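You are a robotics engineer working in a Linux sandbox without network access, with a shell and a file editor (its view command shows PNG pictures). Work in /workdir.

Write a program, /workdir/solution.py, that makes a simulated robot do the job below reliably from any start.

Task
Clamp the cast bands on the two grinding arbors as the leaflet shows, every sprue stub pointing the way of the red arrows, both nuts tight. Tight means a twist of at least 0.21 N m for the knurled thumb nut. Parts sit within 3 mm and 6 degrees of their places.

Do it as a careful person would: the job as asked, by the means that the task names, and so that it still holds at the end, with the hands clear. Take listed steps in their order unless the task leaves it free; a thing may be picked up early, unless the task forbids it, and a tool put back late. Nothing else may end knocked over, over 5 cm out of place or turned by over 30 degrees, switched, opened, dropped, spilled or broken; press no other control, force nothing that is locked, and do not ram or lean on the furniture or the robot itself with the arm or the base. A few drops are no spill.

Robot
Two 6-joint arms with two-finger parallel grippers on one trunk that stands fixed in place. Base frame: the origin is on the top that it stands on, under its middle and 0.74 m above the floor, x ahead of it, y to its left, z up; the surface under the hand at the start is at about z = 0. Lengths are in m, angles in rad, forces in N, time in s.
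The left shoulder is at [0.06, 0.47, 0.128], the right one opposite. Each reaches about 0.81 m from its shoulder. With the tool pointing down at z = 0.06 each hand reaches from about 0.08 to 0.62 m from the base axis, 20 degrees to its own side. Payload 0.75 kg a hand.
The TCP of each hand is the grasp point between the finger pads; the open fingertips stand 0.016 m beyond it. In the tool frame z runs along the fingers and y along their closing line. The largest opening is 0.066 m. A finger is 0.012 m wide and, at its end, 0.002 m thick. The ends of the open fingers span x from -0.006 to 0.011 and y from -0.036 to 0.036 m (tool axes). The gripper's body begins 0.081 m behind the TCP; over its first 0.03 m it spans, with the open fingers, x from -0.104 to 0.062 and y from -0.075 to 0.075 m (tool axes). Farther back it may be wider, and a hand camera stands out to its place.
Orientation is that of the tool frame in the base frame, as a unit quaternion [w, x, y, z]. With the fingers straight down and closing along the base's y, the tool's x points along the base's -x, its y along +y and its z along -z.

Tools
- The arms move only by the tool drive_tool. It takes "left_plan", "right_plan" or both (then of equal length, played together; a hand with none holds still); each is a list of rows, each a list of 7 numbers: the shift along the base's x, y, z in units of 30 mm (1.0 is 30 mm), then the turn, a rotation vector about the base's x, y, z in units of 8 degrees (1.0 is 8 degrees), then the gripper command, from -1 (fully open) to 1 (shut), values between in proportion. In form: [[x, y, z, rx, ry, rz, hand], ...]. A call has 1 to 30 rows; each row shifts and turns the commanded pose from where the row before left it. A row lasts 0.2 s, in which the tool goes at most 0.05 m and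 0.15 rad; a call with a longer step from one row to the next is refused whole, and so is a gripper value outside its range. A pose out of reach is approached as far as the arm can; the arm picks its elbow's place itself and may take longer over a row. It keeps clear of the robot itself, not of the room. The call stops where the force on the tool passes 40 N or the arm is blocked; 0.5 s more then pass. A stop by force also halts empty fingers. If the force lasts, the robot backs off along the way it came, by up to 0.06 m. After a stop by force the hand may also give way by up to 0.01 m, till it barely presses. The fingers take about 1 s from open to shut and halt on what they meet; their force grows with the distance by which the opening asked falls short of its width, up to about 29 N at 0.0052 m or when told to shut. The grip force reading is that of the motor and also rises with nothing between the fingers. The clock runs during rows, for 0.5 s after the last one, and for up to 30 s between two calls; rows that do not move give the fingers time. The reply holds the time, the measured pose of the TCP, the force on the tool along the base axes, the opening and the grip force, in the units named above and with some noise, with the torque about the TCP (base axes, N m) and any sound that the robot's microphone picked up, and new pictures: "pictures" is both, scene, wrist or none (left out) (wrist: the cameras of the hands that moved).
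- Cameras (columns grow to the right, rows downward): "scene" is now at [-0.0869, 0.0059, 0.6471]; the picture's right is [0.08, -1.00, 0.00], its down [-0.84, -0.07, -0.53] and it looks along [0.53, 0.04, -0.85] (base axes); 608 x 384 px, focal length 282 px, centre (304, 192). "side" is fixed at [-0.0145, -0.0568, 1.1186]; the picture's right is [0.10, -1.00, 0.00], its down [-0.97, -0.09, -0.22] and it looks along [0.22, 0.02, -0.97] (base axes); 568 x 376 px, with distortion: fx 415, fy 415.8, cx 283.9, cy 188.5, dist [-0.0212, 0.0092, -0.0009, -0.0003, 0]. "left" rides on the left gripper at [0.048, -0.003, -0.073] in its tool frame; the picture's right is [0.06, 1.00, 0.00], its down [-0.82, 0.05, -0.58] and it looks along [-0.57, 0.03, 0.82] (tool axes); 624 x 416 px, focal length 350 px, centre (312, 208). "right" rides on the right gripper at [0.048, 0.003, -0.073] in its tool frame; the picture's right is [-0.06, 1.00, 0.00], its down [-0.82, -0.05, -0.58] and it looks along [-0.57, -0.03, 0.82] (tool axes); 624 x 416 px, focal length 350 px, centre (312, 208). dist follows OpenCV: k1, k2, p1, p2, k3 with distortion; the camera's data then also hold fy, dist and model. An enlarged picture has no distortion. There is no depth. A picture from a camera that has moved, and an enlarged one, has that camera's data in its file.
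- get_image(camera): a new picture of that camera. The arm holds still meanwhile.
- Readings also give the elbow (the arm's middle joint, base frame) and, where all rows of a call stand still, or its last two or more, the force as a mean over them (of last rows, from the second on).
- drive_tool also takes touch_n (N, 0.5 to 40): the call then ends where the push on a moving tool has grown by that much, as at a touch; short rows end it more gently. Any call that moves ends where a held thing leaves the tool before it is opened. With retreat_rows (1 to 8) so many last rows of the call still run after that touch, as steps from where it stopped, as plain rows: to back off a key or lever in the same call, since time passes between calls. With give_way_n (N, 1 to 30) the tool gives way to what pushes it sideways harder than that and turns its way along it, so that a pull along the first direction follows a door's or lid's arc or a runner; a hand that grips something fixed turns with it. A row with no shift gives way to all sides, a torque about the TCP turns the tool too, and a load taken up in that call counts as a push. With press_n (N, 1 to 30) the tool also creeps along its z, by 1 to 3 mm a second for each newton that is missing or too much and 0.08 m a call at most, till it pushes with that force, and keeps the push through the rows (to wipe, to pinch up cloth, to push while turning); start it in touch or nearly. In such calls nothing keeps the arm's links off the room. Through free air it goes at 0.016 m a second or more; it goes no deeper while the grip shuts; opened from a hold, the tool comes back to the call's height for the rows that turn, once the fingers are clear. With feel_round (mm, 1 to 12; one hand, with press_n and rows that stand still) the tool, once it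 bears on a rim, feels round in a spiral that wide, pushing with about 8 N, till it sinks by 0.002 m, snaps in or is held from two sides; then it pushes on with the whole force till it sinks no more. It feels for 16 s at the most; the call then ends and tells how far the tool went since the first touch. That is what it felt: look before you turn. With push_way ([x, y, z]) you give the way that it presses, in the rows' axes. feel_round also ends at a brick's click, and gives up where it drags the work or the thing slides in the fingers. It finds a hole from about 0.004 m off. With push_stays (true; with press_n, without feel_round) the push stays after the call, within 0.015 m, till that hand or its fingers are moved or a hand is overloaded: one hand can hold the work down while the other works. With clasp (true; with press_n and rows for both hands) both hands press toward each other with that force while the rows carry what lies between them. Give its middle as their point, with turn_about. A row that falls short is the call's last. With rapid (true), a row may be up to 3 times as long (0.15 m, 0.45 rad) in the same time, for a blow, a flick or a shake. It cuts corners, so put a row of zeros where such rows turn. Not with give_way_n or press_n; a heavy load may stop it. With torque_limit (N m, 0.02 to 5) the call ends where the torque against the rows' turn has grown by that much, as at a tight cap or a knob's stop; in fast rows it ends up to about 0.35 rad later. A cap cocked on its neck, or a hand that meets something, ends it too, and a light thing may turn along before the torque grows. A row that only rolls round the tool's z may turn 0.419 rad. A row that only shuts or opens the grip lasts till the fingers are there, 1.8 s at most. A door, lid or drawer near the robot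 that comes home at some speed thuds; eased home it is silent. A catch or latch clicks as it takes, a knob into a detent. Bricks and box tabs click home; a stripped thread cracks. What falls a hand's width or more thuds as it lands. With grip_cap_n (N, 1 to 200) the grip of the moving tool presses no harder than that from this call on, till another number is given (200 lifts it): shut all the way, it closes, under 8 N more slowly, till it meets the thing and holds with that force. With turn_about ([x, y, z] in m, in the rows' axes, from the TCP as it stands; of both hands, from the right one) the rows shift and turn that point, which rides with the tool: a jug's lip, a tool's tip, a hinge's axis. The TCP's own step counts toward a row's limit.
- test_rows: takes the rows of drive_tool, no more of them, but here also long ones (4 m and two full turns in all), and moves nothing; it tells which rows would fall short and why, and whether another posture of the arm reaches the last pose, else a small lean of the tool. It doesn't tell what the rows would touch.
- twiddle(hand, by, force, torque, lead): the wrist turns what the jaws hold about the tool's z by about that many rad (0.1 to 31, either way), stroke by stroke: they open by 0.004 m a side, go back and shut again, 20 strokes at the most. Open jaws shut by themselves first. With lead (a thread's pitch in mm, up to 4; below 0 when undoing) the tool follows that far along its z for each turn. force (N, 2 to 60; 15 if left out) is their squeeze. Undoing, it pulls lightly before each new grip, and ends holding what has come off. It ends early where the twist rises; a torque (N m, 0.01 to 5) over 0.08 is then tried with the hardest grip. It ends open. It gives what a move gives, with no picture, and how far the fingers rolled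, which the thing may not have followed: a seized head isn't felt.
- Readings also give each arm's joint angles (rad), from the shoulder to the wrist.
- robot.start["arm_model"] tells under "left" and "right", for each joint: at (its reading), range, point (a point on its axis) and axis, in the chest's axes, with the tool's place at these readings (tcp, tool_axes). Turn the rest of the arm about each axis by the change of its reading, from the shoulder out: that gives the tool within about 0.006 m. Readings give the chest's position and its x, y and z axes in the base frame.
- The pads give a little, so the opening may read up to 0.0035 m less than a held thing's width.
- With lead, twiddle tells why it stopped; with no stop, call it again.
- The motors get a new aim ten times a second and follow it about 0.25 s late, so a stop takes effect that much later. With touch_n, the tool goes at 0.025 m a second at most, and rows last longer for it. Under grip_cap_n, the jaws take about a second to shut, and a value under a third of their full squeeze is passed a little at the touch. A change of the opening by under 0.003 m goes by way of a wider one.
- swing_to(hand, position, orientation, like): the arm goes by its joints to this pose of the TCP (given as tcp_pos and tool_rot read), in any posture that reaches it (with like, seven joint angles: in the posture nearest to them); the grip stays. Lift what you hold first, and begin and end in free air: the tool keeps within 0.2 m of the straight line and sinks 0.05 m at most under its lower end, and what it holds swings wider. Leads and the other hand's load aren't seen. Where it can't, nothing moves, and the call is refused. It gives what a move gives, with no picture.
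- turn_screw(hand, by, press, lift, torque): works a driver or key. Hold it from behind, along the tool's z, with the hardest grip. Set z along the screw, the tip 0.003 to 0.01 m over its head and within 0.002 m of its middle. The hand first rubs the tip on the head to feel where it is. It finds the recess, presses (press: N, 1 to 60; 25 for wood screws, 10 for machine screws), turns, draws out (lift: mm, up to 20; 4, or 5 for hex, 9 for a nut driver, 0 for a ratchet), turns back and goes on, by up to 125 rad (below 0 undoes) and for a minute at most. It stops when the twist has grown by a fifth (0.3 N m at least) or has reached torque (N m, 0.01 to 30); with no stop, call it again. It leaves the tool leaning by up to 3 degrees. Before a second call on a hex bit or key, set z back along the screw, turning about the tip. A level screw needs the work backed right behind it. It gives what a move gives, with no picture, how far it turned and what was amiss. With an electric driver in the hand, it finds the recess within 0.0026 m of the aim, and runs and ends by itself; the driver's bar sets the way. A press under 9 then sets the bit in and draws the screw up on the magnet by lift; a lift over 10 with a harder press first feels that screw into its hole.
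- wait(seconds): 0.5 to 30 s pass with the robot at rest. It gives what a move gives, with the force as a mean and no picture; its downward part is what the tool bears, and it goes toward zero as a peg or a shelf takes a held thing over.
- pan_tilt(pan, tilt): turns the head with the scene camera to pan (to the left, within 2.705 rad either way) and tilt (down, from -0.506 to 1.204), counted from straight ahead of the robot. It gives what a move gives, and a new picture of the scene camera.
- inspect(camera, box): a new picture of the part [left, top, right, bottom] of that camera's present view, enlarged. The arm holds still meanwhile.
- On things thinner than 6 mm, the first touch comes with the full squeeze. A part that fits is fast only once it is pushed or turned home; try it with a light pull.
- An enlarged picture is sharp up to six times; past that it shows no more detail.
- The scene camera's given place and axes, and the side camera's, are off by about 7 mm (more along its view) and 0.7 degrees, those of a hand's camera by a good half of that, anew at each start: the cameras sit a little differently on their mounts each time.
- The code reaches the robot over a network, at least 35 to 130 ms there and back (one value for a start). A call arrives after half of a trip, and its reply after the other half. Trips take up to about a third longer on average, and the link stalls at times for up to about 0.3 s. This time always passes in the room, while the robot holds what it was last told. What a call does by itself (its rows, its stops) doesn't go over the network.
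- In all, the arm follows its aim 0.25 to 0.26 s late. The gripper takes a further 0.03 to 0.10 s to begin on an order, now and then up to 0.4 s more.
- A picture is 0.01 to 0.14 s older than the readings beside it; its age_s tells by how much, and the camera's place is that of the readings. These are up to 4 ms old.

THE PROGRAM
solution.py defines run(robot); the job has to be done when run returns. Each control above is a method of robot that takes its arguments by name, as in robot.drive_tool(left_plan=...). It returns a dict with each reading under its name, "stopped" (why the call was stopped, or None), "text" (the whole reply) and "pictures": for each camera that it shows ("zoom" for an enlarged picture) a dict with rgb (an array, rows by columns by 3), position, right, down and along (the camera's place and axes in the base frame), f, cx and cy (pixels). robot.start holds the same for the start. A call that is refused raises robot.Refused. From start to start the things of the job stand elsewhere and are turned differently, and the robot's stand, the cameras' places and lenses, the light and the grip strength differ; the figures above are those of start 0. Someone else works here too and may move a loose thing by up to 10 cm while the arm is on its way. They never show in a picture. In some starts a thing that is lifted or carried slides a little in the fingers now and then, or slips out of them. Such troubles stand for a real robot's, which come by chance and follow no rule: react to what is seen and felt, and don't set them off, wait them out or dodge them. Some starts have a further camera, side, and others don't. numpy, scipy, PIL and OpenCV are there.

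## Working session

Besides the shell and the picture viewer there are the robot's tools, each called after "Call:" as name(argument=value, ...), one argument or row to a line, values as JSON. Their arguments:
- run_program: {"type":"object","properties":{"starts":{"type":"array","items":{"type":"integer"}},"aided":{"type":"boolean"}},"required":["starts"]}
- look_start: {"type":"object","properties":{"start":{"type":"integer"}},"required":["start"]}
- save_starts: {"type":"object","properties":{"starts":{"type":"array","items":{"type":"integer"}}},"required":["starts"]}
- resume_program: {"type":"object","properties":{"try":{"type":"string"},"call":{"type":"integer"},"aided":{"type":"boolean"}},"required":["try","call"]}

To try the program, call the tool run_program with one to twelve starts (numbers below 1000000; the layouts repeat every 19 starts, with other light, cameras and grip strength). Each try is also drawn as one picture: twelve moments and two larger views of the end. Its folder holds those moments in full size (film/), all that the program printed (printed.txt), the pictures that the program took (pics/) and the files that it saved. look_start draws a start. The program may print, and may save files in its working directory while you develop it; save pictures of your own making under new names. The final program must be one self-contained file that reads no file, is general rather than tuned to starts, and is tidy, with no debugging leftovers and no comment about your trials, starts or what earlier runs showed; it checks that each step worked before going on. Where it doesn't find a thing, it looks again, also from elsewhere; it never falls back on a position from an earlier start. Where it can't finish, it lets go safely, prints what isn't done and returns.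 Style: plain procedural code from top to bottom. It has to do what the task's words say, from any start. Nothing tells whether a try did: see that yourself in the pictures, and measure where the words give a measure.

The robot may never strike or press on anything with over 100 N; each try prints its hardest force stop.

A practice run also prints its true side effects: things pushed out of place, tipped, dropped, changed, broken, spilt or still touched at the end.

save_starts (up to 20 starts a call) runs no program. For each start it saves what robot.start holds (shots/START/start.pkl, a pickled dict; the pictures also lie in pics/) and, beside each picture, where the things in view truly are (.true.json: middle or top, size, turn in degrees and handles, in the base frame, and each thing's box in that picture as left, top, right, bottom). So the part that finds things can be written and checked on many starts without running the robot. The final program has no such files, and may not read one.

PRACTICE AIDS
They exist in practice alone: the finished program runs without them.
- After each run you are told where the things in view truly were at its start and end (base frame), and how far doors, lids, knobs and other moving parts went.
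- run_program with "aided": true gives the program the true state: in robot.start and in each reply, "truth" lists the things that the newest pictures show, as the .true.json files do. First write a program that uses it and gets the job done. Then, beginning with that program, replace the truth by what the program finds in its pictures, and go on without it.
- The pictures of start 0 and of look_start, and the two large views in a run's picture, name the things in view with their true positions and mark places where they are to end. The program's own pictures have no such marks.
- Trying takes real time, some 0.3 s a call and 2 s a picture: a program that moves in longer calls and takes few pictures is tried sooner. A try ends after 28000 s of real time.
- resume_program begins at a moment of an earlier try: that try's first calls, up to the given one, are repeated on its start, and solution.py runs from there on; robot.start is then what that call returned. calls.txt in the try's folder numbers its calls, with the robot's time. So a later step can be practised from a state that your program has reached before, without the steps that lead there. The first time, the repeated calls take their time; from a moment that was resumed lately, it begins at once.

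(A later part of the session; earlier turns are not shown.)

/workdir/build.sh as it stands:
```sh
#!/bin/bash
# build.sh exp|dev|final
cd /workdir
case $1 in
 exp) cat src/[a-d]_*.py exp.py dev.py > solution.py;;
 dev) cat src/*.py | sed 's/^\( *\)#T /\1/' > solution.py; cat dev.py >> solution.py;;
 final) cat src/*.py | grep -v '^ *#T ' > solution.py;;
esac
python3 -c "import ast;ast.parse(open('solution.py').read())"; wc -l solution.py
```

```bash
cd /workdir && cat src/e_survey.py src/f_task.py
```

```text
# ---------------------------------------------------------------- the bench

def park(robot, shop, arm):
    if not arm["parked"]:
        spot = np.array([0.27, 0.45 * arm["side"], 0.23, 0])
        if "aim" in arm:
            rise(robot, arm)
            travel(robot, shop, arm, np.r_[spot[:2], TRAVEL + 0.04, 0])
        swing(robot, arm, spot)
        arm["parked"] = True


def find_leaflet(view):
    """The outline that the leaflet covers on the table as this camera sees it, and the ends of its lower edge."""
    points = grid([0.36, 0], (0.26, 0.5), 2 * MM, 0)
    dimmest = sample(view["rgb"], project(view, points)).min(2)
    _, labels, stats, _ = cv2.connectedComponentsWithStats((dimmest > 1.7 * np.median(dimmest[:100])).astype(np.uint8))
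    if len(stats) < 2 or stats[1:, cv2.CC_STAT_AREA].max() < 1000:
        return None, None
    paper = points[labels == 1 + stats[1:, cv2.CC_STAT_AREA].argmax()][:, :2].astype(np.float32)
    hull = cv2.approxPolyDP(cv2.convexHull(paper), 5 * MM, True)[:, 0]
    sides = [(a, b) for a, b in zip(hull, np.roll(hull, -1, 0)) if a[0] + b[0] < 2 * hull[:, 0].mean()]
    return hull, max(sides, key=lambda side: abs(side[0][1] - side[1][1]))


def find_plate(robot, shop):
    """Fixes the plate's pose, and from it the scene camera's error and white balance."""
    for pan in (0, 0.25, -0.25):
        head = view_of(robot.pan_tilt(pan=pan, tilt=1.2)["pictures"]["scene"])
        head["hidden"] = np.zeros(head["rgb"].shape[:2], np.uint8)
        hull = find_leaflet(head)[0]
        if hull is not None:
            cv2.fillPoly(head["hidden"], [np.round(project(head, np.c_[hull, np.zeros(len(hull))])).astype(np.int32)], 255)
        plate = plate_match(head, [0.25, 0], (0.25, 0.3), 2 * MM, np.arange(-40, 41, 5) * DEGREE)
        close = view_of(enlarged(robot, "scene", head, plate[:3, 3], 5))
        plate = plate_match(close, plate[:3, 3], (0.08, 0.1), MM, heading(plate[:, 0]) + np.arange(-6, 7, 2) * DEGREE)
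        outline = plate_outline(carried(np.linalg.inv(plate), close["pose"][:3, 3]))
        step, _, support = track(close, outline, plate, variances(0.01, 0.015, 0.012, 0.03), (4, 3, 2, 1.5, 1, 1))
        #T tr('plate',nudged(plate,step)[:3,3],support); keep('plate',view=close,head=head['rgb'].astype(np.uint8))
        if support > 0.55:
            seen = nudged(plate, step)
            shop["plate"] = level([*seen[:2, 3], 0], heading(seen[:, 0]))
            shop["arbors"] = carried(shop["plate"], ARBORS)
            shop["correction"], shop["gains"] = shop["plate"] @ np.linalg.inv(seen), white_balance(close, seen)
            return
    raise RuntimeError("the plate with the arbors was not found")


def scene_view(shop, picture):
    view = view_of(picture, shop["gains"])
    return dict(view, pose=shop["correction"] @ view["pose"])


def could_lie_at(shop, view, place):
    """False for the robot, for drawings on the leaflet and for whatever is on an arbor."""
    sight = np.array([at_height(view, place, z) for z in np.arange(0.02, 0.105, 0.005)])
    return (min(apart(sight, arbor).min() for arbor in shop["arbors"]) > 0.016 and apart(place, [0, 0]) > 0.06
            and all(apart(place, arm["shoulder"]) > 0.125 for arm in shop["arms"])
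            and (shop["paper"] is None or cv2.pointPolygonTest(shop["paper"], tuple(map(float, place[:2])), True) < -5 * MM))


def sightings(shop, view, middle, half):
    """The parts still needed that seem to lie in this stretch of the picture."""
    found = []
    for kind in sorted(set(shop["needed"])):
        image, step = likeness(view, kind, 0.6), 2 * MM if kind == "bar" else MM
        points = grid(middle, np.add(half, 0.07 if kind == "bar" else 0.016), step, levels_of(kind)[0])
        yaws = np.arange(0, 180, 5) * DEGREE
        scores = bar_scores(view, image, points, step, yaws) if kind == "bar" else round_scores(view, image, kind, points, step)[None]
        score = scores.max(0)
        for row, column in np.argwhere((score > 0.2) & (score == ndimage.maximum_filter(score, 25))):
            place = points[row, column]
            if could_lie_at(shop, view, place + [0, 0, SHAPES[kind][2]]):
                found.append(dict(kind=kind, pose=level(place, yaws[scores[:, row, column].argmax()]), score=score[row, column]))
    return found


def take_stock(shop, found):
    """Keeps the best sighting at each place, and no more of a kind than are needed."""
    shop["parts"] = []
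    for part in sorted(found, key=lambda part: -part["score"]):
        kind, place = part["kind"], part["pose"][:3, 3]
        if (sum(other["kind"] == kind for other in shop["parts"]) < shop["needed"].count(kind)
                and all(apart(place, other["pose"][:3, 3]) > 0.018 for other in shop["parts"])
                and not any(kind == missed and apart(place, there) < 0.01 for missed, there in shop["empty"])):
            shop["parts"].append(part)
    #T tr('stock',*['%s(%d,%d)%.2f'%(p['kind'][:5],*(p['pose'][:2,3]*1000),p['score']) for p in sorted(shop['parts'],key=lambda p:p['kind'])])


def survey(robot, shop):
    """With both arms out of the way, maps the loose parts and the free table from the head's camera."""
    for arm in shop["arms"]:
        park(robot, shop, arm)
    if "plate" not in shop:
        find_plate(robot, shop)
    head = scene_view(shop, picture_of(robot, "scene"))
    shop["paper"], shop["paper edge"] = find_leaflet(head)
    found = []
    for x, power in ((0.36, 3.0), (0.07, 2.4)):
        for y in (0.28, 0, -0.28):
            view = scene_view(shop, enlarged(robot, "scene", head, np.array([x, y, 0]), power))
            found += sightings(shop, view, (x, y), (0.17, 0.18))
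            #T keep('tile',view=view,middle=(x,y))
    take_stock(shop, found)
    points = grid([0.2, 0], (0.3, 0.46), 4 * MM, 0)
    covered = sample(likeness(head, "table", 0.6), project(head, points)) < 0.25
    shop["clutter"] = points[cv2.morphologyEx(covered.astype(np.uint8), cv2.MORPH_OPEN, np.ones((2, 2), np.uint8)) > 0]
    #T keep('shop',shop={k:v for k,v in shop.items() if k!='arms'},view=head)


# ---------------------------------------------------------------- room to move

def column(place, radius, low, high):
    return np.vstack([arc([*place[:2], z], radius, count=10)[:, :3] for z in np.linspace(low, high, int((high - low) / 0.012) + 2)])


def obstacles(shop, spare=None, radius=0.0):
    """Points on all that the hand must not touch, less those within the radius round one place."""
    points = [shop["clutter"] + [0, 0, PLATE_TOP]]
    points += [column([0.005 - 0.18 * z, 0], 0.026, z, z) for z in np.arange(0.02, 0.4, 0.02)] + [column([0, 0], 0.052, 0.02, 0.02)]
    for arbor in shop["arbors"]:
        points += [column(arbor, 0.014, SEAT, CONE_TOP), column(arbor, 0.008, CONE_TOP, STUD_TOP)]
    for part in shop["parts"]:
        top = part["pose"][2, 3] + SHAPES[part["kind"]][2]
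        for x in np.linspace(-0.048, 0.048, 9) if part["kind"] == "bar" else [0]:
            points.append(column(carried(part["pose"], [x, 0, 0]), SHAPES[part["kind"]][0], top - 0.006, top))
    if shop["paper"] is not None:
        edge = line([*shop["paper edge"][0], 0], [*shop["paper edge"][1], 0], 30, 0)[:, :3]
        points += [edge + [0.3 * z, 0, z] for z in np.arange(0, 0.26, 0.015)]
    points = np.vstack(points)
    return points if spare is None else points[apart(points, spare) > radius]


def room(arm, points, spot, opening):
    """How far the hand at this spot stays from the points; -1 if the arm cannot be there."""
    way = spot[:3] + [0, 0, WRIST] - arm["shoulder"]
    if np.linalg.norm(way) > REACH or apart(way, [0, 0]) < 0.12 or abs(spot[3] - heading(way)) > arm["range"][5, 1] - 0.1:
        return -1.0
    near = points[(apart(points, spot) < 0.16) & (points[:, 2] > spot[2] - 2 * MM)] - spot[:3]
    x, y, z = (near @ rotation([0, 0, spot[3]]) * [-1, 1, 1]).T[..., None]
    widths = HAND[:, 2] + opening / 2 * (np.arange(len(HAND)) < 3)
    outside = np.maximum([np.maximum(HAND[:, 0] - x, x - HAND[:, 1]), np.abs(y) - widths, np.maximum(HAND[:, 3] - z, z - HAND[:, 4])], 0)
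    return np.linalg.norm(outside, axis=0).min(initial=0.04)


def yaws_like(yaw):
    return wrapped(yaw) + 2 * np.pi * np.array([-1, 0, 1])


def best_yaw(arm, points, place, opening, yaws, near):
    """Of these yaws, the one nearest to a given one that leaves the hand enough room, and that room."""
    options = [(yaw, room(arm, points, np.r_[place, yaw], opening)) for yaw in yaws]
    return max(options, key=lambda option: min(option[1], 0.015) - 0.001 * abs(option[0] - near))


def rise(robot, arm):
    spot = spot_of(arm)
    if spot[2] < TRAVEL - 0.008:
        glide(robot, arm, np.r_[spot[:2], TRAVEL, spot[3]], 0.02)


def travel(robot, shop, arm, goal):
    """Goes over the studs to the goal, by the clearest of a few ways. A held part is not carried over an arbor."""
    start, points = spot_of(arm), obstacles(shop)
    points = points[points[:, 2] > TRAVEL - 0.012]
    ways = [[goal], [np.r_[start[:3], goal[3]], goal], [np.r_[goal[:3], start[3]], goal]]
    for x in (-0.09, -0.045, 0.045, 0.09):
        for y in (0.06, 0.2):
            via = carried(shop["plate"], [x, y * arm["side"], TRAVEL])
            ways += [[np.r_[via, yaw], goal] for yaw in (start[3], goal[3])] + [[np.r_[via, start[3]], np.r_[via, goal[3]], goal]]
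    best, best_merit = None, -np.inf
    for way in ways:
        legs = [(a, b, max(apart(a, b) / 0.03, abs(b[3] - a[3]) / 0.125)) for a, b in zip([start] + way, way)]
        merit = -0.0001 * sum(rows + 4 for _, _, rows in legs)
        if merit + 0.02 <= best_merit:
            continue
        spots = np.vstack([np.linspace(a, b, int(1.5 * rows) + 2)[1:] for a, b, rows in legs])
        clear = min(0.02, *(room(arm, points, spot, arm["opening"]) for spot in spots))
        if arm["opening"] == 0:
            clear = min(clear, max(0.008, min(apart(spots, arbor).min() for arbor in shop["arbors"]) - 0.008))
        if merit + clear > best_merit:
            best, best_merit = way, merit + clear
    #T tr('travel',len(best),best_merit)
    for spot in best:
        glide(robot, arm, spot)


def calibrate(robot, shop, arm):
    """Learns the arm's errors and its camera's place from views of the plate and of its own fingers."""
    plate, points, pictures, gains = shop["plate"], obstacles(shop), [], []
    for x, y, z, yaw in ((0, 0.07, 0.16, 0), (0, 0.06, 0.12, 45), (-0.02, 0.03, 0.118, 0), (0, 0.04, 0.12, -80), (0, 0.04, 0.12, -140)):
        place = carried(plate, [x, y * arm["side"], z])
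        yaw = heading(plate[:, 0]) + arm["side"] * yaw * DEGREE
        while room(arm, points, np.r_[place, yaw], OPEN) < 0.015 and apart(place, plate[:3, 3]) < 0.15:
            place += 0.01 * (np.array([0.2, 0.47 * arm["side"], z]) - place) / apart(place, [0.2, 0.47 * arm["side"]])
        if room(arm, points, np.r_[place, yaw], OPEN) >= 0.015:
            travel(robot, shop, arm, np.r_[place, yaw])
            pictures.append(picture_of(robot, arm["hand"]))
    fingers, good = learn_from_fingers(arm, pictures), 0
    for picture in pictures:
        if learn_from_plate(arm, hand_view(arm, picture), plate):
            good += 1
            gains.append(white_balance(hand_view(arm, picture), plate))
    #T e=arm['errors'];tr('cal',fingers,good,len(pictures),np.degrees(e[:6]),e[6],e[7:13]*1000,np.degrees(e[13:]));keep('cal',hand=arm['hand'],pictures=pictures,arm=dict(arm))
    if not fingers or good < 3:
        raise RuntimeError(f"the {arm['hand']} hand's camera could not be checked against the plate")
    arm["gains"], arm["calibrated"] = np.median(gains, 0), True


# ---------------------------------------------------------------- handling one part

ALL_YAWS = np.arange(-270, 271, 10) * DEGREE


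def opening_for(kind):
    return 2 * SHAPES[kind][0] + 12 * MM


def grip_point(kind, pose, yaw):
    """Where the fingertips go to grip the part. The pads' middle is a little off the wrist's axis; a nut goes on it."""
    height = {"nut": 6.5, "bar": 1.5, "small collar": 5, "large collar": 5}.get(kind, 0.8) * MM
    off = 0 if kind == "nut" else 3 * MM
    return pose[:3, 3] + [off * np.cos(yaw), off * np.sin(yaw), height]


def can_work_at(arm, place):
    return np.linalg.norm([*place[:2], TRAVEL + WRIST] - arm["shoulder"]) < REACH - 0.004


def plan_grip(shop, arm, kind, pose, goal, aligned):
    """The yaws at which to take the part and to put it at the goal, and the least room that this leaves the hand."""
    own = 0.075 if kind == "bar" else SHAPES[kind][0] + 0.016
    ends = [(pose, obstacles(shop, pose[:3, 3], own)), (goal, obstacles(shop, goal[:3, 3], 0.016))]
    if kind != "bar":
        beside = shop["clutter"][apart(shop["clutter"], pose[:3, 3]) < own]
        ends[0] = pose, np.vstack([ends[0][1], beside[np.abs(beside - pose[:3, 3])[:, 0] > 1] + [0, 0, PLATE_TOP]])
    rooms = {}

    def room_at(end, yaw):
        if (end, round(yaw, 3)) not in rooms:
            place = grip_point(kind, ends[end][0], yaw)
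            rooms[end, round(yaw, 3)] = min(room(arm, ends[end][1], np.r_[place[:2], z, yaw], opening_for(kind)) for z in (place[2], TRAVEL))
        return rooms[end, round(yaw, 3)]

    offsets = np.array([0, 180]) if kind == "bar" else np.arange(0, 360, 10)
    offsets = offsets[np.abs(np.sin(offsets * DEGREE)) < 0.7] if kind in BANDS else offsets
    now, plans = spot_of(arm)[3], []
    for offset in offsets * DEGREE:
        for take in yaws_like(heading(pose[:, 0]) + offset):
            turns = (0, np.pi) if kind == "bar" else (0,)
            puts = np.concatenate([yaws_like(heading(goal[:, 0]) + offset + turn) for turn in turns]) if aligned else ALL_YAWS
            for put in puts if room_at(0, take) >= 0 else []:
                clear = min(room_at(0, take), room_at(1, put))
                effort = abs(take - now) + abs(put - take) + abs(put) + (3 * abs(np.sin(offset)) if kind in BANDS else 0)
                plans.append((min(clear, 0.015) + 0.1 * min(room_at(1, put), 0.015) - 0.0005 * effort, take, put, clear))
    return max(plans)[1:] if plans else (0, 0, -1)


def free_place(shop, kind, arms):
    """A level pose on the bare table, with room round it, that these arms reach."""
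    points = obstacles(shop)
    points = points[points[:, 2] < 0.13]
    places = [p for p in grid([0.2, 0], (0.14, 0.16), 0.008, 0).reshape(-1, 3) if all(can_work_at(arm, p) for arm in arms)]
    margins = np.where(points[:, 2] > 0.04, 0.03, 0)
    poses = [level(p, yaw) for p in places for yaw in ((0, np.pi / 2) if kind == "bar" else (0,))]
    body = np.c_[np.linspace(-0.05, 0.05, 5), np.zeros((5, 2))] if kind == "bar" else np.zeros((1, 3))
    gaps = [min(0.06, *((apart(points, p) - margins).min() for p in carried(pose, body))) - 0.01 * apart(pose[:3, 3], shop["plate"][:3, 3])
            for pose in poses]
    #T tr('free',poses[np.argmax(gaps)][:3,3],max(gaps))
    if max(gaps, default=0) < 0.02:
        raise RuntimeError(f"there is no free place to set the {kind} down")
    return poses[np.argmax(gaps)]


def bring_in(robot, shop, arm):
    """Makes this the only arm over the bench."""
    for other in shop["arms"]:
        if other is not arm:
            park(robot, shop, other)
    arm["parked"] = False


def look_at(robot, arm, kind, pose, reach):
    width = 2 * reach + (0.1 if kind == "bar" else 0.036)
    return locate(close_view(robot, arm, pose[:3, 3] + [0, 0, SHAPES[kind][2] / 2], width), kind, pose, reach)


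def find_from_above(robot, shop, arm, kind, pose):
    yaws = np.concatenate([yaws_like(heading(pose[:, 0]) + turn) for turn in (0, np.pi)]) if kind == "bar" else ALL_YAWS
    points = obstacles(shop)
    yaw, _ = best_yaw(arm, points[points[:, 2] > 0.04], np.r_[pose[:2, 3], 0.04], opening_for(kind), yaws, spot_of(arm)[3])
    travel(robot, shop, arm, np.r_[pose[:2, 3], TRAVEL, yaw])
    return look_at(robot, arm, kind, pose, 0.028)


def holding(arm, kind):
    return arm["opening"] == 0 and -3.5 * MM < arm["gap"] - 2 * SHAPES[kind][0] < 1.5 * MM


def take(robot, shop, arm, kind, pose, yaw):
    """Grips and lifts the part. Gives its pose in the tool's frame, or None."""
    height = SHAPES[kind][2]
    if abs(yaw - spot_of(arm)[3]) > 0.05:
        travel(robot, shop, arm, np.r_[grip_point(kind, pose, yaw)[:2], TRAVEL, yaw])
    arm["opening"] = opening_for(kind)
    glide(robot, arm, np.r_[grip_point(kind, pose, yaw)[:2], max(levels_of(kind)) + height + 0.012, yaw], 0.02)
    seen = look_at(robot, arm, kind, pose, 0.009)
    if seen is None:
        return None
    if kind in BANDS or kind == "bar":
        yaw += wrapped(2 * (heading(seen[:, 0]) - heading(pose[:, 0]))) / 2
    spot = np.r_[grip_point(kind, seen, yaw), yaw]
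    settle(robot, arm, np.r_[spot[:2], seen[2, 3] + height + 0.002, yaw], 0.008, 2.5 * MM, 2.5 * MM)
    left = settle(robot, arm, spot, 0.004, 1.5 * MM, 0.9 * MM)
    if np.abs(left[:3]).max() > 3 * MM:
        return None
    held = np.linalg.inv(true_tool(arm, arm["joints"], arm["errors"])) @ seen
    held[1, 3] = 0
    set_opening(robot, arm, 0)
    if not holding(arm, kind):
        return None
    spot = spot_of(arm)
    glide(robot, arm, spot + [0, 0, 0.016, 0], 0.005, free=False)
    rise(robot, arm)
    return held if holding(arm, kind) else None


def seen_in_hand(robot, arm, kind, held):
    """The held part's pose in the tool's frame as the hand's camera sees it now."""
    expected = true_tool(arm, arm["joints"], arm["errors"]) @ held
    view = close_view(robot, arm, expected[:3, 3] + [0, 0, SHAPES[kind][2] / 2], 0.11 if kind == "bar" else 0.055)
    image, expected = likeness(view, kind, 1.0), view["tool"] @ held
    axes = np.kron(np.eye(2), view["tool"][:3, :3])
    fits = []
    for start, slide, tilt in ((expected, 0.8 * MM, 0.02), (match_part(view, image, kind, expected, 0.009)[0], 3 * MM, 0.2)):
        spread = axes @ np.diag(np.array([slide, 0.5 * MM, slide, 0.01, tilt, 0.02]) ** 2) @ axes.T
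        fits.append(fit_part(view, image, kind, start, spread))
    pose, support = fits[0] if fits[0][1] > fits[1][1] - 0.08 else fits[1]
    if support < 0.5:
        pose = expected
    if kind in BANDS:
        turned, clarity = along_stub(view, image, kind, pose)
        #T tr('stub',clarity)
        pose = turned if clarity > 0.25 else pose
    #T new=np.linalg.inv(view['tool'])@pose;tr('held',kind,new[:3,3]*1000,'change',np.round(difference(new,held)*[1000,1000,1000,57.3,57.3,57.3],1),[round(f[1],2) for f in fits]);keep('held',view=view,kind=kind,T=pose,held=held)
    return np.linalg.inv(view["tool"]) @ pose


def spot_for(held, goal, yaw, z):
    """The spot at which the held part's underside is over the goal at height z."""
    return np.r_[[*goal[:2, 3], z] - (tool_at(np.array([0, 0, 0, yaw])) @ held)[:3, 3], yaw]


def let_go(robot, arm, kind):
    set_opening(robot, arm, opening_for(kind))
    rise(robot, arm)


def set_down(robot, shop, arm, kind, held, goal, yaw):
    """Puts the held part on the table and notes where it is."""
    travel(robot, shop, arm, np.r_[spot_for(held, goal, yaw, 0)[:2], TRAVEL, yaw])
    for z, pace in ((0.03, 0.02), (0.008, 0.006), (0.001, 0.003)):
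        if holding(arm, kind):
            glide(robot, arm, spot_for(held, goal, yaw, z), pace, free=z > 0.005)
    if holding(arm, kind):
        pose = true_tool(arm, arm["joints"], arm["errors"]) @ held
        shop["parts"].append(dict(kind=kind, pose=level([*pose[:2, 3], 0], heading(pose[:, 0])), score=2))
    let_go(robot, arm, kind)


def put_on(robot, shop, arm, kind, held, goal, yaw):
    """Lowers the held part over its arbor, or the bar over both. True if it got down, still held."""
    points = obstacles(shop)
    beside = [np.r_[carried(level(goal[:3, 3], heading(shop["plate"][:, 0])), [x, 0, 0])[:2], TRAVEL, yaw] for x in (-0.035, 0.035)]
    travel(robot, shop, arm, max(beside, key=lambda spot: min(0.015, room(arm, points, spot, 0.03)) - 0.01 * apart(spot, spot_of(arm))))
    for attempt in range(3):
        if not holding(arm, kind):
            return False
        held = seen_in_hand(robot, arm, kind, held)
        if kind in BANDS or kind == "bar":
            period = 2 * np.pi if kind in BANDS else np.pi
            turn = heading(goal[:, 0]) - heading((tool_at(np.array([0, 0, 0, yaw])) @ held)[:, 0])
            yaw += (turn + period / 2) % period - period / 2
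        settle(robot, arm, spot_for(held, goal, yaw, STUD_TOP + 0.012), 0.015, 4 * MM, 5 * MM)
        if kind in ("bar", "nut"):
            settle(robot, arm, spot_for(held, goal, yaw, STUD_TOP + 0.006), 0.004, 1.5 * MM, 2 * MM)
            settle(robot, arm, spot_for(held, goal, yaw, STUD_TOP + 0.002), 0.003, 0.8 * MM, 1.5 * MM)
            stages = [(STUD_TOP - 0.005, 0.002), (goal[2, 3] + 0.001, 0.003)]
        else:
            settle(robot, arm, spot_for(held, goal, yaw, CONE_TOP + 0.002), 0.008, 2 * MM, 3 * MM)
            stages = [(max(SHANK_TOP - 0.007, goal[2, 3] + 0.002), 0.004), (goal[2, 3] + 0.002, 0.006)]
        for z, pace in stages:
            left = glide(robot, arm, spot_for(held, goal, yaw, z), pace, free=False)
            if left[2] < -3 * MM or not holding(arm, kind):
                break
        else:
            if abs(left[3]) > DEGREE or left[2] < -1.5 * MM:
                glide(robot, arm, spot_for(held, goal, yaw, z), pace, free=False)
            return True
        if holding(arm, kind):
            glide(robot, arm, spot_for(held, goal, yaw, STUD_TOP + 0.012), 0.008, free=False)
    return False


def seen_on_arbor(robot, shop, arm, kind, goal):
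    """Looks at the seat from the side of the arrows. Gives the pose of the part there, or None."""
    facing = heading(shop["plate"][:, 0])
    place = carried(level(goal[:3, 3], facing), [0 if kind == "bar" else -0.03, 0, 0])[:2]
    yaw = spot_of(arm)[3] if kind == "bar" else facing
    travel(robot, shop, arm, np.r_[place, TRAVEL, yaw])
    view = close_view(robot, arm, goal[:3, 3] + [0, 0, SHAPES[kind][2] / 2], 0.12 if kind == "bar" else 0.05)
    image = likeness(view, kind, 1.0)
    pose, support = fit_part(view, image, kind, goal, variances(0.8 * MM, 1.0 * MM, 0.01, 0.01), kind not in ("bar", "nut"))
    clarity = 1
    if kind in BANDS:
        pose, clarity = along_stub(view, image, kind, pose)
    #T tr('placed',kind,np.round(difference(pose,goal)*[1000,1000,1000,57.3,57.3,57.3],1),support,clarity);keep('placed',view=view,kind=kind,T=pose,goal=goal)
    return pose


def twist(reply, arm):
    return reply[arm["hand"] + "_ft_torque"][2]


def screw_down(robot, shop, arm, goal):
    """Runs the nut down its stud in long strokes of the wrist."""
    points = obstacles(shop, goal[:3, 3], 0.016)
    spot = spot_of(arm)
    clear = np.array([room(arm, points, np.r_[spot[:3], yaw], 0.04) > 0.012 for yaw in ALL_YAWS])
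    runs = ndimage.label(clear)[0]
    span = ALL_YAWS[runs == runs[np.abs(ALL_YAWS - spot[3]).argmin()]]
    #T tr('span',span[0],span[-1])
    for stroke in range(12):
        angle = spot_of(arm)[3] - span[0]
        reply = roll(robot, arm, -angle, 0.4, angle / (2 * np.pi) * PITCH, torque_limit=0.15)
        #T tr('stroke',spot_of(arm)*[1000,1000,1000,57.3])
        if reply["stopped"]:
            break
        set_opening(robot, arm, 0.034)
        roll(robot, arm, span[-1] - spot_of(arm)[3], 0.44)
        set_opening(robot, arm, 0)
    #T keep('state',arm=dict(arm),shop={k:v for k,v in shop.items() if k!='arms'},goal=goal,n=robot.n)


def fit_one(robot, shop, kind, goal):
    """Brings one part of this kind to its goal, by way of the table if one arm cannot reach both."""
    for attempt in range(8):
        known = [part for part in shop["parts"] if part["kind"] == kind]
        if not known:
            survey(robot, shop)
            continue
        part = max(known, key=lambda part: part["score"])
        place = part["pose"][:3, 3]
        arm = max(shop["arms"], key=lambda arm: (can_work_at(arm, place), can_work_at(arm, goal[:3, 3]),
                                                 -max(apart(arm["shoulder"], place), apart(arm["shoulder"], goal[:3, 3]))))
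        shop["parts"] = [other for other in shop["parts"] if other is not part]
        #T tr('=====',kind,arm['hand'],place,'attempt',attempt)
        bring_in(robot, shop, arm)
        pose = find_from_above(robot, shop, arm, kind, part["pose"])
        if pose is None:
            shop["empty"].append((kind, place))
            survey(robot, shop)
            continue
        target = goal
        take_yaw, put_yaw, clear = plan_grip(shop, arm, kind, pose, goal, kind in BANDS or kind == "bar")
        if clear < 2 * MM:
            target = free_place(shop, kind, shop["arms"])
            take_yaw, put_yaw, clear = plan_grip(shop, arm, kind, pose, target, kind == "bar")
        #T tr('plan',take_yaw*57.3,put_yaw*57.3,clear,target is goal)
        held = take(robot, shop, arm, kind, pose, take_yaw)
        if held is None:
            let_go(robot, arm, kind)
            survey(robot, shop)
        elif target is not goal:
            set_down(robot, shop, arm, kind, held, target, put_yaw)
        elif put_on(robot, shop, arm, kind, held, goal, put_yaw):
            if kind == "nut":
                screw_down(robot, shop, arm, goal)
            let_go(robot, arm, kind)
            seen_on_arbor(robot, shop, arm, kind, goal)
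            return
        else:
            raise RuntimeError("jam")
    raise RuntimeError(f"the {kind} could not be put on")


def run(robot):
    shop = dict(arms=[new_arm(robot.start, hand) for hand in HANDS], needed=[kind for step in STEPS for kind in step], empty=[])
    survey(robot, shop)
    for arm in shop["arms"]:
        bring_in(robot, shop, arm)
        calibrate(robot, shop, arm)
    z = SEAT
    for step in STEPS:
        for kind, arbor in zip(step, ARBORS if len(step) == 2 else [ARBORS.mean(0)]):
            top = 0.087 if kind == "nut" else z
            fit_one(robot, shop, kind, shop["plate"] @ level(arbor + [0, 0, top], np.pi / 2 if kind == "bar" else np.pi))
            shop["needed"].remove(kind)
        z += SHAPES[step[0]][2]
    for arm in shop["arms"]:
        park(robot, shop, arm)
```

```bash
cd /workdir && cat lib.py sv.py && ./build.sh dev && nproc && free -g | head -2
```

```text
import pickle,glob
for _f in sorted(glob.glob('/workdir/src/[a-y]_*.py')): exec(compile(open(_f).read(),_f,'exec'))
np.set_printoptions(precision=4, suppress=True, linewidth=200)
from tile import tile
def load(run): return pickle.load(open(f'runs/{run}/log.pkl','rb'))
def pic(r): return list(r['pictures'].values())[0]
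def draw(v,P,scale=1,col=(0,255,255),im=None,gain=1.3):
    if im is None: im=cv2.resize(np.clip(v['rgb'][...,::-1]*gain,0,255).astype(np.uint8),None,fx=scale,fy=scale,interpolation=cv2.INTER_CUBIC)
    for u in (project(v,P)+0.5)*scale-0.5:
        if 0<=u[0]<im.shape[1]-1 and 0<=u[1]<im.shape[0]-1: im[int(round(u[1])),int(round(u[0]))]=col
    return im
def crop(im,u,h):
    im=cv2.copyMakeBorder(im,h,h,h,h,0);x,y=np.clip(np.round(u).astype(int),0,[im.shape[1]-2*h,im.shape[0]-2*h]);return im[y:y+2*h,x:x+2*h].copy()
def kind_of(n):
    for k in SHAPES:
        if all(w in n for w in k.split()): return k
from lib import *
import sys
L=load(sys.argv[1]);tags=sys.argv[2].split(',');cols=int(sys.argv[3]);sc=float(sys.argv[4]);ims=[]
for i,(t,k) in enumerate(L):
    if (t in tags or tags==['all'] or str(i) in tags) and 'view' in k:
        v=k['view'];im=draw(v,np.zeros((0,3)),sc,gain=1.5)
        if k.get('T') is not None:
            T=k['T'];im=draw(v,carried(T,part_outline(k['kind'],carried(np.linalg.inv(T),v['pose'][:3,3]))[:,:3]),sc,im=im)
            if 'band' in k['kind']: draw(v,carried(T,[[SHAPES[k['kind']][0]+d*MM,0,.0033] for d in np.arange(5,8,.1)]),sc,(255,0,255),im)
        w=im.shape[1];im=im[:,w//6:-w//6].copy() if len(sys.argv)<6 else im
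        cv2.putText(im,f"{i} {t} {k.get('kind','')}",(3,12),0,0.45,(255,255,255),1);ims.append(im)
tile(ims,cols,'v/a.png')
1174 solution.py
2
               total        used        free      shared  buff/cache   available
Mem:               3           0           3           0           0           3
```

Call:
run_program(
  starts=[0],
)

```text
start 0: the program ran to its end; ended at 879 s after 497 calls; force stops 8, the hardest at 65 N; side effects: none; picture: runs/012_start0/film.png
truly, at the start (base frame, m): cast rose gold band middle [0.169, 0.377, 0.024], turned -57.0 degrees; blue spacer middle [0.161, 0.324, 0.024], turned 150.0 degrees; cast rose gold band middle [0.154, 0.271, 0.024], turned 97.0 degrees; small clamp collar middle [0.227, 0.371, 0.028], turned -32.0 degrees; cast yellow gold band middle [0.222, 0.317, 0.024], turned 21.0 degrees; black spacer middle [0.213, 0.262, 0.024], turned 174.0 degrees; cast yellow gold band middle [0.267, -0.106, 0.024], turned 64.0 degrees; black spacer middle [0.25, -0.16, 0.024], turned 11.0 degrees; cast yellow gold band middle [0.233, -0.214, 0.024], turned -142.0 degrees; blue spacer middle [0.323, -0.124, 0.024], turned -65.0 degrees; cast rose gold band middle [0.307, -0.179, 0.024], turned -118.0 degrees; large clamp collar middle [0.292, -0.23, 0.028], turned 89.0 degrees; orange bridge bar middle [0.327, 0.179, 0.018], turned -91.0 degrees; knurled thumb nut middle [0.326, 0.052, 0.008], turned -29.0 degrees; knurled thumb nut middle [0.133, -0.158, 0.008], turned -95.0 degrees; left ring board middle [0.19, 0.32, 0.012], turned -97.0 degrees
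truly, at the end (base frame, m): cast rose gold band middle [0.173, 0.368, 0.021], turned -80.0 degrees; blue spacer middle [0.165, 0.324, 0.022], turned 130.0 degrees; cast rose gold band middle [0.245, 0.108, 0.015], turned -152.0 degrees; small clamp collar middle [0.224, 0.368, 0.028], turned -31.0 degrees; cast yellow gold band middle [0.228, 0.303, 0.021], turned 0.0 degrees; black spacer middle [0.213, 0.259, 0.024], turned 175.0 degrees; cast yellow gold band middle [0.266, -0.106, 0.024], turned 63.0 degrees; black spacer middle [0.218, 0.107, 0.036], turned -6.0 degrees; cast yellow gold band middle [0.216, 0.023, 0.029], turned 180.0 degrees; blue spacer middle [0.218, 0.023, 0.036], turned -66.0 degrees; cast rose gold band middle [0.215, 0.107, 0.029], turned -178.0 degrees; large clamp collar middle [0.291, -0.23, 0.028], turned 88.0 degrees; orange bridge bar middle [0.327, 0.179, 0.018], turned -91.0 degrees; knurled thumb nut middle [0.326, 0.052, 0.008], turned -29.0 degrees; knurled thumb nut middle [0.133, -0.158, 0.008], turned -95.0 degrees; left ring board middle [0.189, 0.316, 0.012], turned -96.0 degrees
Traceback (most recent call last):
  File "solution.py", line 1171, in run
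    try: _run(Rec(robot))
         ~~~~^^^^^^^^^^^^
  File "solution.py", line 1137, in run
    fit_one(robot, shop, kind, shop["plate"] @ level(arbor + [0, 0, top], np.pi / 2 if kind == "bar" else np.pi))
    ~~~~~~~^^^^^^^^^^^^^^^^^^^^^^^^^^^^^^^^^^^^^^^^^^^^^^^^^^^^^^^^^^^^^^^^^^^^^^^^^^^^^^^^^^^^^^^^^^^^^^^^^^^^^^
  File "solution.py", line 1124, in fit_one
    raise RuntimeError(f"the {kind} could not be put on")
RuntimeError: the yellow band could not be put on
```

```bash
cd /workdir && wc runs/012_start0/trace.txt && cut -c1-230 runs/012_start0/trace.txt | head -130
```

```text
  573 11610 60757 runs/012_start0/trace.txt
  #1 1.3 swing l F [6.5, -2.2, 4.5] T 0.15 gap 0.0657 0.0 
  #2 2.5 swing r F [6.0, -0.4, 3.6] T 0.17 gap 0.0658 0.0 
  #3 3.8 pan_t r F [5.5, -0.9, 4.1] T 0.1 gap 0.0658 0.2 
plate [ 0.2069  0.0533 -0.018 ] 0.8307
stock bar(316,168)0.64 black(236,-171)0.54 black(203,251)0.51 blue (309,-136)0.76 blue (150,313)0.73 large(277,-241)0.74 nut(119,-168)0.78 nut(315,41)0.75 rose (295,-189)0.73 rose (158,369)0.72 rose (144,259)0.69 small(217,362)0.7
travel 1 0.0185
  #12 14.9 drive l F [-3.1, 9.0, -4.0] T -0.01 gap 0.0657 0.1  | to [207.5 123.3 160.   -0.5] left [-1.   0.5  1.4 -0.1]
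travel 1 0.019
  #14 17.3 drive l F [0.9, -0.5, 3.4] T -0.15 gap 0.0657 0.1  | to [207.4 113.3 120.   44.5] left [ 0.4  0.9 -0.4  0.4]
travel 1 0.019
  #16 19.7 drive l F [-2.9, 10.7, -2.5] T 0.06 gap 0.0657 0.1  | to [187.1  83.5 118.   -0.5] left [ 1.6 -0.8 -0.4 -0.1]
travel 1 0.0185
  #18 23.1 drive l F [3.6, -10.0, 0.9] T 0.1 gap 0.0657 0.0  | to [207.2  93.3 120.  -80.5] left [ 0.8  0.1  1.4 -0.2]
travel 1 0.0188
  #20 25.9 drive l F [0.4, -1.6, -3.8] T 0.15 gap 0.0657 0.2  | to [ 207.2   93.3  120.  -140.6] left [-1.5  1.3 -1.   0.1]
cal True 4 5 [ 1.3193  0.343  -0.2317 -1.1115 -1.4923 -2.4483] 0.0112 [-9.2189 -7.7191  0.5385 -1.8523 -1.2755 -4.5087] [-0.1863  0.1077  0.1368]
travel 1 0.0176
  #22 32.3 drive l F [-5.5, -1.3, -5.3] T -0.11 gap 0.0657 0.0  | to [270. 450. 158.   0.] left [ 0.3  0.4  2.5 -0. ]
  #23 33.5 swing l F [-0.2, -1.2, -5.5] T 0.07 gap 0.0657 0.0 
travel 1 0.0181
  #24 37.3 drive r F [-4.5, -13.1, -3.0] T 0.16 gap 0.0658 0.0  | to [206.2 -16.7 160.   -0.5] left [ 1.8 -0.7  0.3 -0.4]
travel 1 0.019
  #26 39.7 drive r F [2.3, 1.2, 3.9] T 0.1 gap 0.0658 0.0  | to [206.3  -6.7 120.  -45.5] left [-1.5  0.9 -2.   0. ]
travel 1 0.019
  #28 42.1 drive r F [-3.3, -12.0, -2.8] T -0.08 gap 0.0658 0.0  | to [186.6  23.5 118.   -0.5] left [ 1.3  0.3  0.9 -0.1]
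travel 1 0.0185
  #30 45.5 drive r F [2.4, 7.7, -1.1] T -0.08 gap 0.0658 0.1  | to [206.5  13.3 120.   79.5] left [0.6 0.5 3.4 0.2]
travel 1 0.0188
  #32 48.3 drive r F [-2.5, -6.7, -0.9] T -0.11 gap 0.0658 0.0  | to [206.5  13.3 120.  139.5] left [ -0.1  -0.1   0.  360.3]
cal True 4 5 [-0.3241 -0.3998 -0.1589  0.3882  1.2816  1.4941] 0.0009 [-10.7708 -10.0703   0.2037  -4.9874  -0.2959   4.6024] [ 0.2876 -0.1137 -0.1703]
===== rose band right [ 0.295 -0.189  0.021] attempt 0
travel 1 -1.002
  #34 53.0 drive r F [5.3, 9.1, 0.7] T -0.11 gap 0.0658 0.1  | to [ 295. -189.  118. -110.] left [ 18.1 -35.7  -2.6  21.4]
locate rose band [ 294.9497 -188.8643   23.792 ] lvl 0.021 score 0.8272 sup 0.9457 [np.float64(1.14), np.float64(0.66), np.float64(0.71)]
stub -119.0087 0.6213
free [0.104 0.056 0.   ] 0.059
plan -119.0087 -60.0044 0.0197 False
travel 1 -1.0006
  #36 54.9 drive r F [6.0, 10.1, 0.5] T -0.1 gap 0.0658 0.0  | to [ 293.5 -191.6  118.  -119. ] left [ 15.7 -33.4  -3.3  21.6]
  #37 57.1 drive r F [0.1, 0.8, 2.8] T -0.1 gap 0.0329 0.1  | to [ 293.5 -191.6   39.6 -119. ] left [ 15.6 -34.2  -2.1  21.4]
locate rose band [ 300.9072 -194.838    12.4012] lvl 0.012 score 0.0304 sup 0.1923 [np.float64(0.1), np.float64(0.19), np.float64(0.19)]
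  #39 58.6 drive r F [-0.2, 2.1, 3.9] T -0.13 gap 0.0329 0.0 
  #40 60.6 drive r F [0.7, 1.2, -5.5] T 0.08 gap 0.0329 0.0  | to [ 277.7 -157.7  118.  -140.4] left [ 15.3 -35.8  -4.4  21.4]
travel 1 -1.0027
  #41 63.2 drive r F [4.0, 8.7, 1.5] T -0.12 gap 0.0329 0.0  | to [ 270. -450.  158.    0.] left [  22.9 -255.1   20.6  130.9]
  #42 66.3 swing r F [6.2, 0.3, 3.7] T 0.12 gap 0.0329 0.1 
stock bar(316,168)0.64 black(236,-171)0.55 black(203,251)0.51 blue (309,-136)0.77 blue (150,313)0.73 large(277,-241)0.75 nut(119,-168)0.78 nut(315,41)0.75 rose (295,-189)0.73 rose (158,369)0.72 rose (144,259)0.70 small(217,362)0.7
===== rose band right [ 0.295 -0.189  0.021] attempt 1
travel 1 0.0187
  #50 75.8 drive r F [-4.8, -4.7, -0.3] T 0.09 gap 0.0329 0.1  | to [ 295. -189.  118.    0.] left [-1.9  0.4 -1.2 -0.3]
locate rose band [ 294.4739 -188.9459   23.5164] lvl 0.021 score 0.7975 sup 0.8261 [np.float64(1.02), np.float64(0.81), np.float64(0.75)]
stub -118.5089 0.6361
free [0.104 0.056 0.   ] 0.059
plan 61.5044 60.0044 0.0194 False
travel 1 0.0187
  #52 78.9 drive r F [-5.0, -5.6, 0.2] T -0.1 gap 0.0329 0.1  | to [ 295.9 -186.3  118.    61.5] left [-2.7  1.5 -1.7 -0.3]
  #53 80.8 drive r F [1.2, 0.4, 4.1] T 0.09 gap 0.0329 0.1  | to [ 295.9 -186.3   39.6   61.5] left [-0.3  4.4  1.7 -0.2]
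locate rose band [ 295.1134 -188.7026   23.4455] lvl 0.021 score 0.9271 sup 0.9891 [np.float64(1.22), np.float64(0.77), np.float64(0.49)]
stub -119.0092 0.8046
  #55 82.0 drive r F [-5.8, -6.6, 0.6] T 0.13 gap 0.0329 0.0  | to [ 296.6 -186.1   32.    61. ] left [-2.5 -0.5 -0.7 -0.1]
  #56 83.0 drive r F [6.9, 6.8, -2.7] T 0.1 gap 0.0329 0.0  | to [ 296.6 -186.1   32.    61. ] left [-0.9 -0.4 -2.4  0.3]
  #57 84.5 drive r F [0.4, 0.7, 4.4] T -0.12 gap 0.0329 0.1  | to [ 296.6 -186.1   24.2   61. ] left [-0.3  1.5  0.4 -0. ]
  #58 85.5 drive r F [-1.4, -3.7, 1.1] T 0.07 gap 0.0329 0.1  | to [ 296.6 -186.1   24.2   61. ] left [-0.5  0.7  0.9  0.1]
  #59 86.6 drive r F [5.6, 6.8, -2.8] T 0.12 gap 0.0329 0.0  | to [ 296.6 -186.1   24.2   61. ] left [ 0.3 -0.2  0.2  0.2]
  #60 88.0 drive r F [5.9, 6.6, 0.0] T 0.08 gap 0.0205 29.5 
  #61 89.6 drive r F [-0.2, -0.2, -5.9] T -0.08 gap 0.0205 28.8  | to [ 295.2 -185.3   40.9   60.9] left [ 0.2  0.8 -1.  -0.1]
  #62 91.2 drive r F [-0.2, 0.7, -4.8] T -0.14 gap 0.0205 29.0  | to [ 295.  -186.2  118.    60.9] left [ 1.6  1.4 -1.4 -0.2]
travel 1 0.0186
  #63 94.3 drive r F [-1.2, -17.5, -4.3] T 0.13 gap 0.0205 29.2  | to [105.5  58.7 118.   60. ] left [ 0.1  0.8 -3.7 -0.4]
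  #64 96.2 drive r F [0.1, 1.3, 3.2] T 0.08 gap 0.0205 29.5  | to [105.5  58.7  30.6  60. ] left [-3.9  0.2 -0.2  0.5]
  #65 97.8 drive r F [0.3, -6.0, 2.3] T -0.02 gap 0.0205 29.1  | to [105.5  58.7   8.6  60. ] left [-0.5  1.   1.8  0.1]
  #66 99.0 drive r F [0.0, 1.4, 2.8] T -0.06 gap 0.0205 29.1  | to [105.5  58.7   1.6  60. ] left [-0.7 -0.2 -1.3  0.1]
  #67 100.5 drive r F [0.1, 2.6, 3.2] T -0.1 gap 0.0335 0.0 
  #68 102.6 drive r F [-1.4, -10.0, -4.0] T 0.06 gap 0.0335 0.1  | to [106.2  59.3 118.   59.9] left [ 2.3  1.7  3.9 -0.2]
===== rose band left [0.1047 0.0562 0.    ] attempt 2
travel 1 0.0178
  #69 107.1 drive r F [-6.2, 1.2, -3.8] T -0.1 gap 0.0335 0.1  | to [ 270. -450.  158.    0.] left [ 0.3  2.5  0.8 -0.4]
  #70 108.2 swing r F [0.2, -1.2, -4.3] T 0.11 gap 0.0335 0.0 
travel 1 0.0182
  #71 112.0 drive l F [-0.9, 12.0, -2.9] T -0.1 gap 0.0657 0.0  | to [104.7  56.2 118.    0. ] left [-0.4  0.  -1.9  0.1]
locate rose band [104.918   56.3787  -8.1265] lvl 0 score 0.8081 sup 0.7717 [np.float64(0.38), np.float64(0.67), np.float64(0.85)]
stub -118.429 0.7937
plan 61.5842 -0.5438 0.0226 True
travel 1 0.0187
  #73 114.9 drive l F [1.6, -11.4, 1.6] T -0.12 gap 0.0657 0.1  | to [105.2  58.9 118.   61.6] left [-1.3  1.   0.1  0.2]
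  #74 116.6 drive l F [1.2, -0.7, 4.2] T -0.09 gap 0.033 0.0  | to [105.2  58.9  39.6  61.6] left [ 0.9 -0.7 -0.9 -0.1]
locate rose band [103.3783  56.6044   0.7051] lvl 0 score 0.8881 sup 0.9674 [np.float64(0.5), np.float64(0.59), np.float64(1.22)]
stub -119.9292 0.8666
  #76 118.4 drive l F [-0.5, -1.2, 3.9] T 0.07 gap 0.033 0.0  | to [104.9  59.2   9.3  60.1] left [-1.4 -0.6  0.4 -0.1]
  #77 119.7 drive l F [0.3, -0.8, 3.0] T 0.07 gap 0.033 0.0  | to [104.9  59.2   1.5  60.1] left [-1.1 -0.4  0.  -0.2]
  #78 121.1 drive l F [0.9, 1.1, 4.3] T 0.14 gap 0.0204 28.9 
  #79 122.8 drive l F [1.2, 0.6, -5.9] T -0.07 gap 0.0204 29.2  | to [105.1  59.9  17.2  60.1] left [ 1.6 -0.2  1.1 -0.1]
  #80 124.9 drive l F [0.0, 1.0, -7.4] T -0.02 gap 0.0204 28.9  | to [103.5  60.  118.   60.2] left [-0.  -2.  -0.7 -0.1]
travel 1 0.0188
  #81 127.5 drive l F [3.0, -10.4, 1.1] T 0.16 gap 0.0204 28.6  | to [172.   95.7 118.   -0.5] left [ 0.2  1.1  1.3 -0.1]
stub 0.7417
held rose band [ 4.8644  0.2093 16.9289] change [ 1.   0.2 -0.1  0.   0.7  0.5] [np.float64(1.0), np.float64(1.0)]
  #83 129.1 drive l F [-5.3, 9.0, -1.9] T 0.15 gap 0.0204 29.1  | to [211.8  95.1 109.1   0.1] left [-0.7 -1.  -0.9  0.3]
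  #84 131.0 drive l F [1.5, -2.2, 3.4] T -0.18 gap 0.0204 29.0  | to [211.8  95.1  74.1   0.1] left [ 0.8  0.3  1.3 -0. ]
  #85 132.8 drive l F [1.4, -3.9, 2.6] T -0.1 gap 0.0204 28.3  | to [211.8  95.1  55.9   0.1] left [-0.5 -0.3  0.6 -0.5]
  #86 134.7 drive l F [0.9, -1.8, 4.2] T 0.08 gap 0.0204 29.1  | to [211.8  95.1  28.6   0.1] left [ 0.5  0.5 -0.9 -0.1]
  #87 136.1 drive l F [-0.4, -0.9, 2.3] T 0.08 gap 0.0333 0.1 
  #88 137.9 drive l F [0.1, 0.6, -6.3] T -0.01 gap 0.0333 0.1  | to [210.6  95.5 118.   -0.1] left [-0.8 -0.  -0.5 -0.1]
travel 1 0.0195
  #89 139.2 drive l F [4.2, -10.9, 2.2] T -0.15 gap 0.0333 0.1  | to [177.   95.6 118.   -0.5] left [ 2.   0.6 -0.6 -0.1]
placed rose band [-0.2 -0.1  1.1 -0.   0.2 -0. ] 0.9524 0.624
===== yellow band right [ 0.22  -0.224  0.021] attempt 0
travel 1 0.0184
  #91 142.8 drive l F [-6.3, -1.5, -4.4] T 0.1 gap 0.0333 0.1  | to [270. 450. 158.   0.] left [-0.  -0.9  1.3 -0. ]
  #92 143.9 swing l F [-0.9, 0.7, -6.0] T -0.04 gap 0.0333 0.0 
travel 1 0.0188
  #93 146.6 drive r F [-2.1, -6.0, -0.5] T 0.09 gap 0.0335 0.1  | to [ 220. -224.  118.    0.] left [-1.3 -3.4 -0.1 -0. ]
locate yellow band [ 221.1648 -224.4077   22.4644] lvl 0.021 score 0.797 sup 0.8152 [np.float64(1.03), np.float64(0.83), np.float64(0.54)]
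stub -143.0105 0.7594
plan 27.002 -10.5445 0.0156 True
travel 1 0.0192
  #95 148.5 drive r F [3.8, 7.9, -0.9] T -0.09 gap 0.0335 0.2  | to [ 223.8 -223.   118.    27. ] left [ 1.4  1.8 -1.5  0. ]
  #96 150.1 drive r F [0.3, 0.2, 3.4] T -0.03 gap 0.0375 0.1  | to [ 223.8 -223.    39.6   27. ] left [-0.1  0.3  0.3 -0. ]
locate yellow band [ 221.7487 -224.0956   22.7424] lvl 0.021 score 0.8274 sup 0.9674 [np.float64(1.18), np.float64(0.89), np.float64(0.51)]
stub -143.0103 0.8
  #98 151.4 drive r F [0.7, -0.1, 3.6] T -0.04 gap 0.0375 0.0  | to [ 224.4 -222.7   31.3   27. ] left [ 0.3  0.3 -0.2 -0. ]
  #99 152.6 drive r F [1.3, -0.6, 4.2] T -0.03 gap 0.0375 0.0  | to [ 224.4 -222.7   23.5   27. ] left [-0.1 -0.7 -0.1 -0.2]
  #100 154.2 drive r F [0.8, 1.9, 5.2] T -0.05 gap 0.0234 29.0 
  #101 155.9 drive r F [1.0, -0.6, -6.1] T 0.07 gap 0.0234 29.2  | to [ 224.  -221.5   39.1   27.5] left [-1.5 -1.6 -0.3  0.1]
  #102 157.5 drive r F [0.9, 1.1, -5.0] T 0.06 gap 0.0234 29.3  | to [ 225.5 -219.9  118.    27.4] left [ 0.7 -1.4  0.9 -0.1]
travel 1 0.0188
  #103 160.0 drive r F [-4.7, -15.6, -2.9] T 0.12 gap 0.0234 28.9  | to [241.2  11.  118.  -10.5] left [-0.  -0.3 -5.9 -0.1]
stub 0.8832
held yellow band [ 3.2638 -0.067  17.114 ] change [-0.1 -0.1 -0.1 -0.  -0.8 -1. ] [np.float64(0.96), np.float64(0.96)]
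  #105 161.6 drive r F [3.7, 7.8, -1.8] T 0.11 gap 0.0234 29.0  | to [209.4  10.7 109.3 -11.3] left [ 0.4  1.   4.4 -0.1]
```

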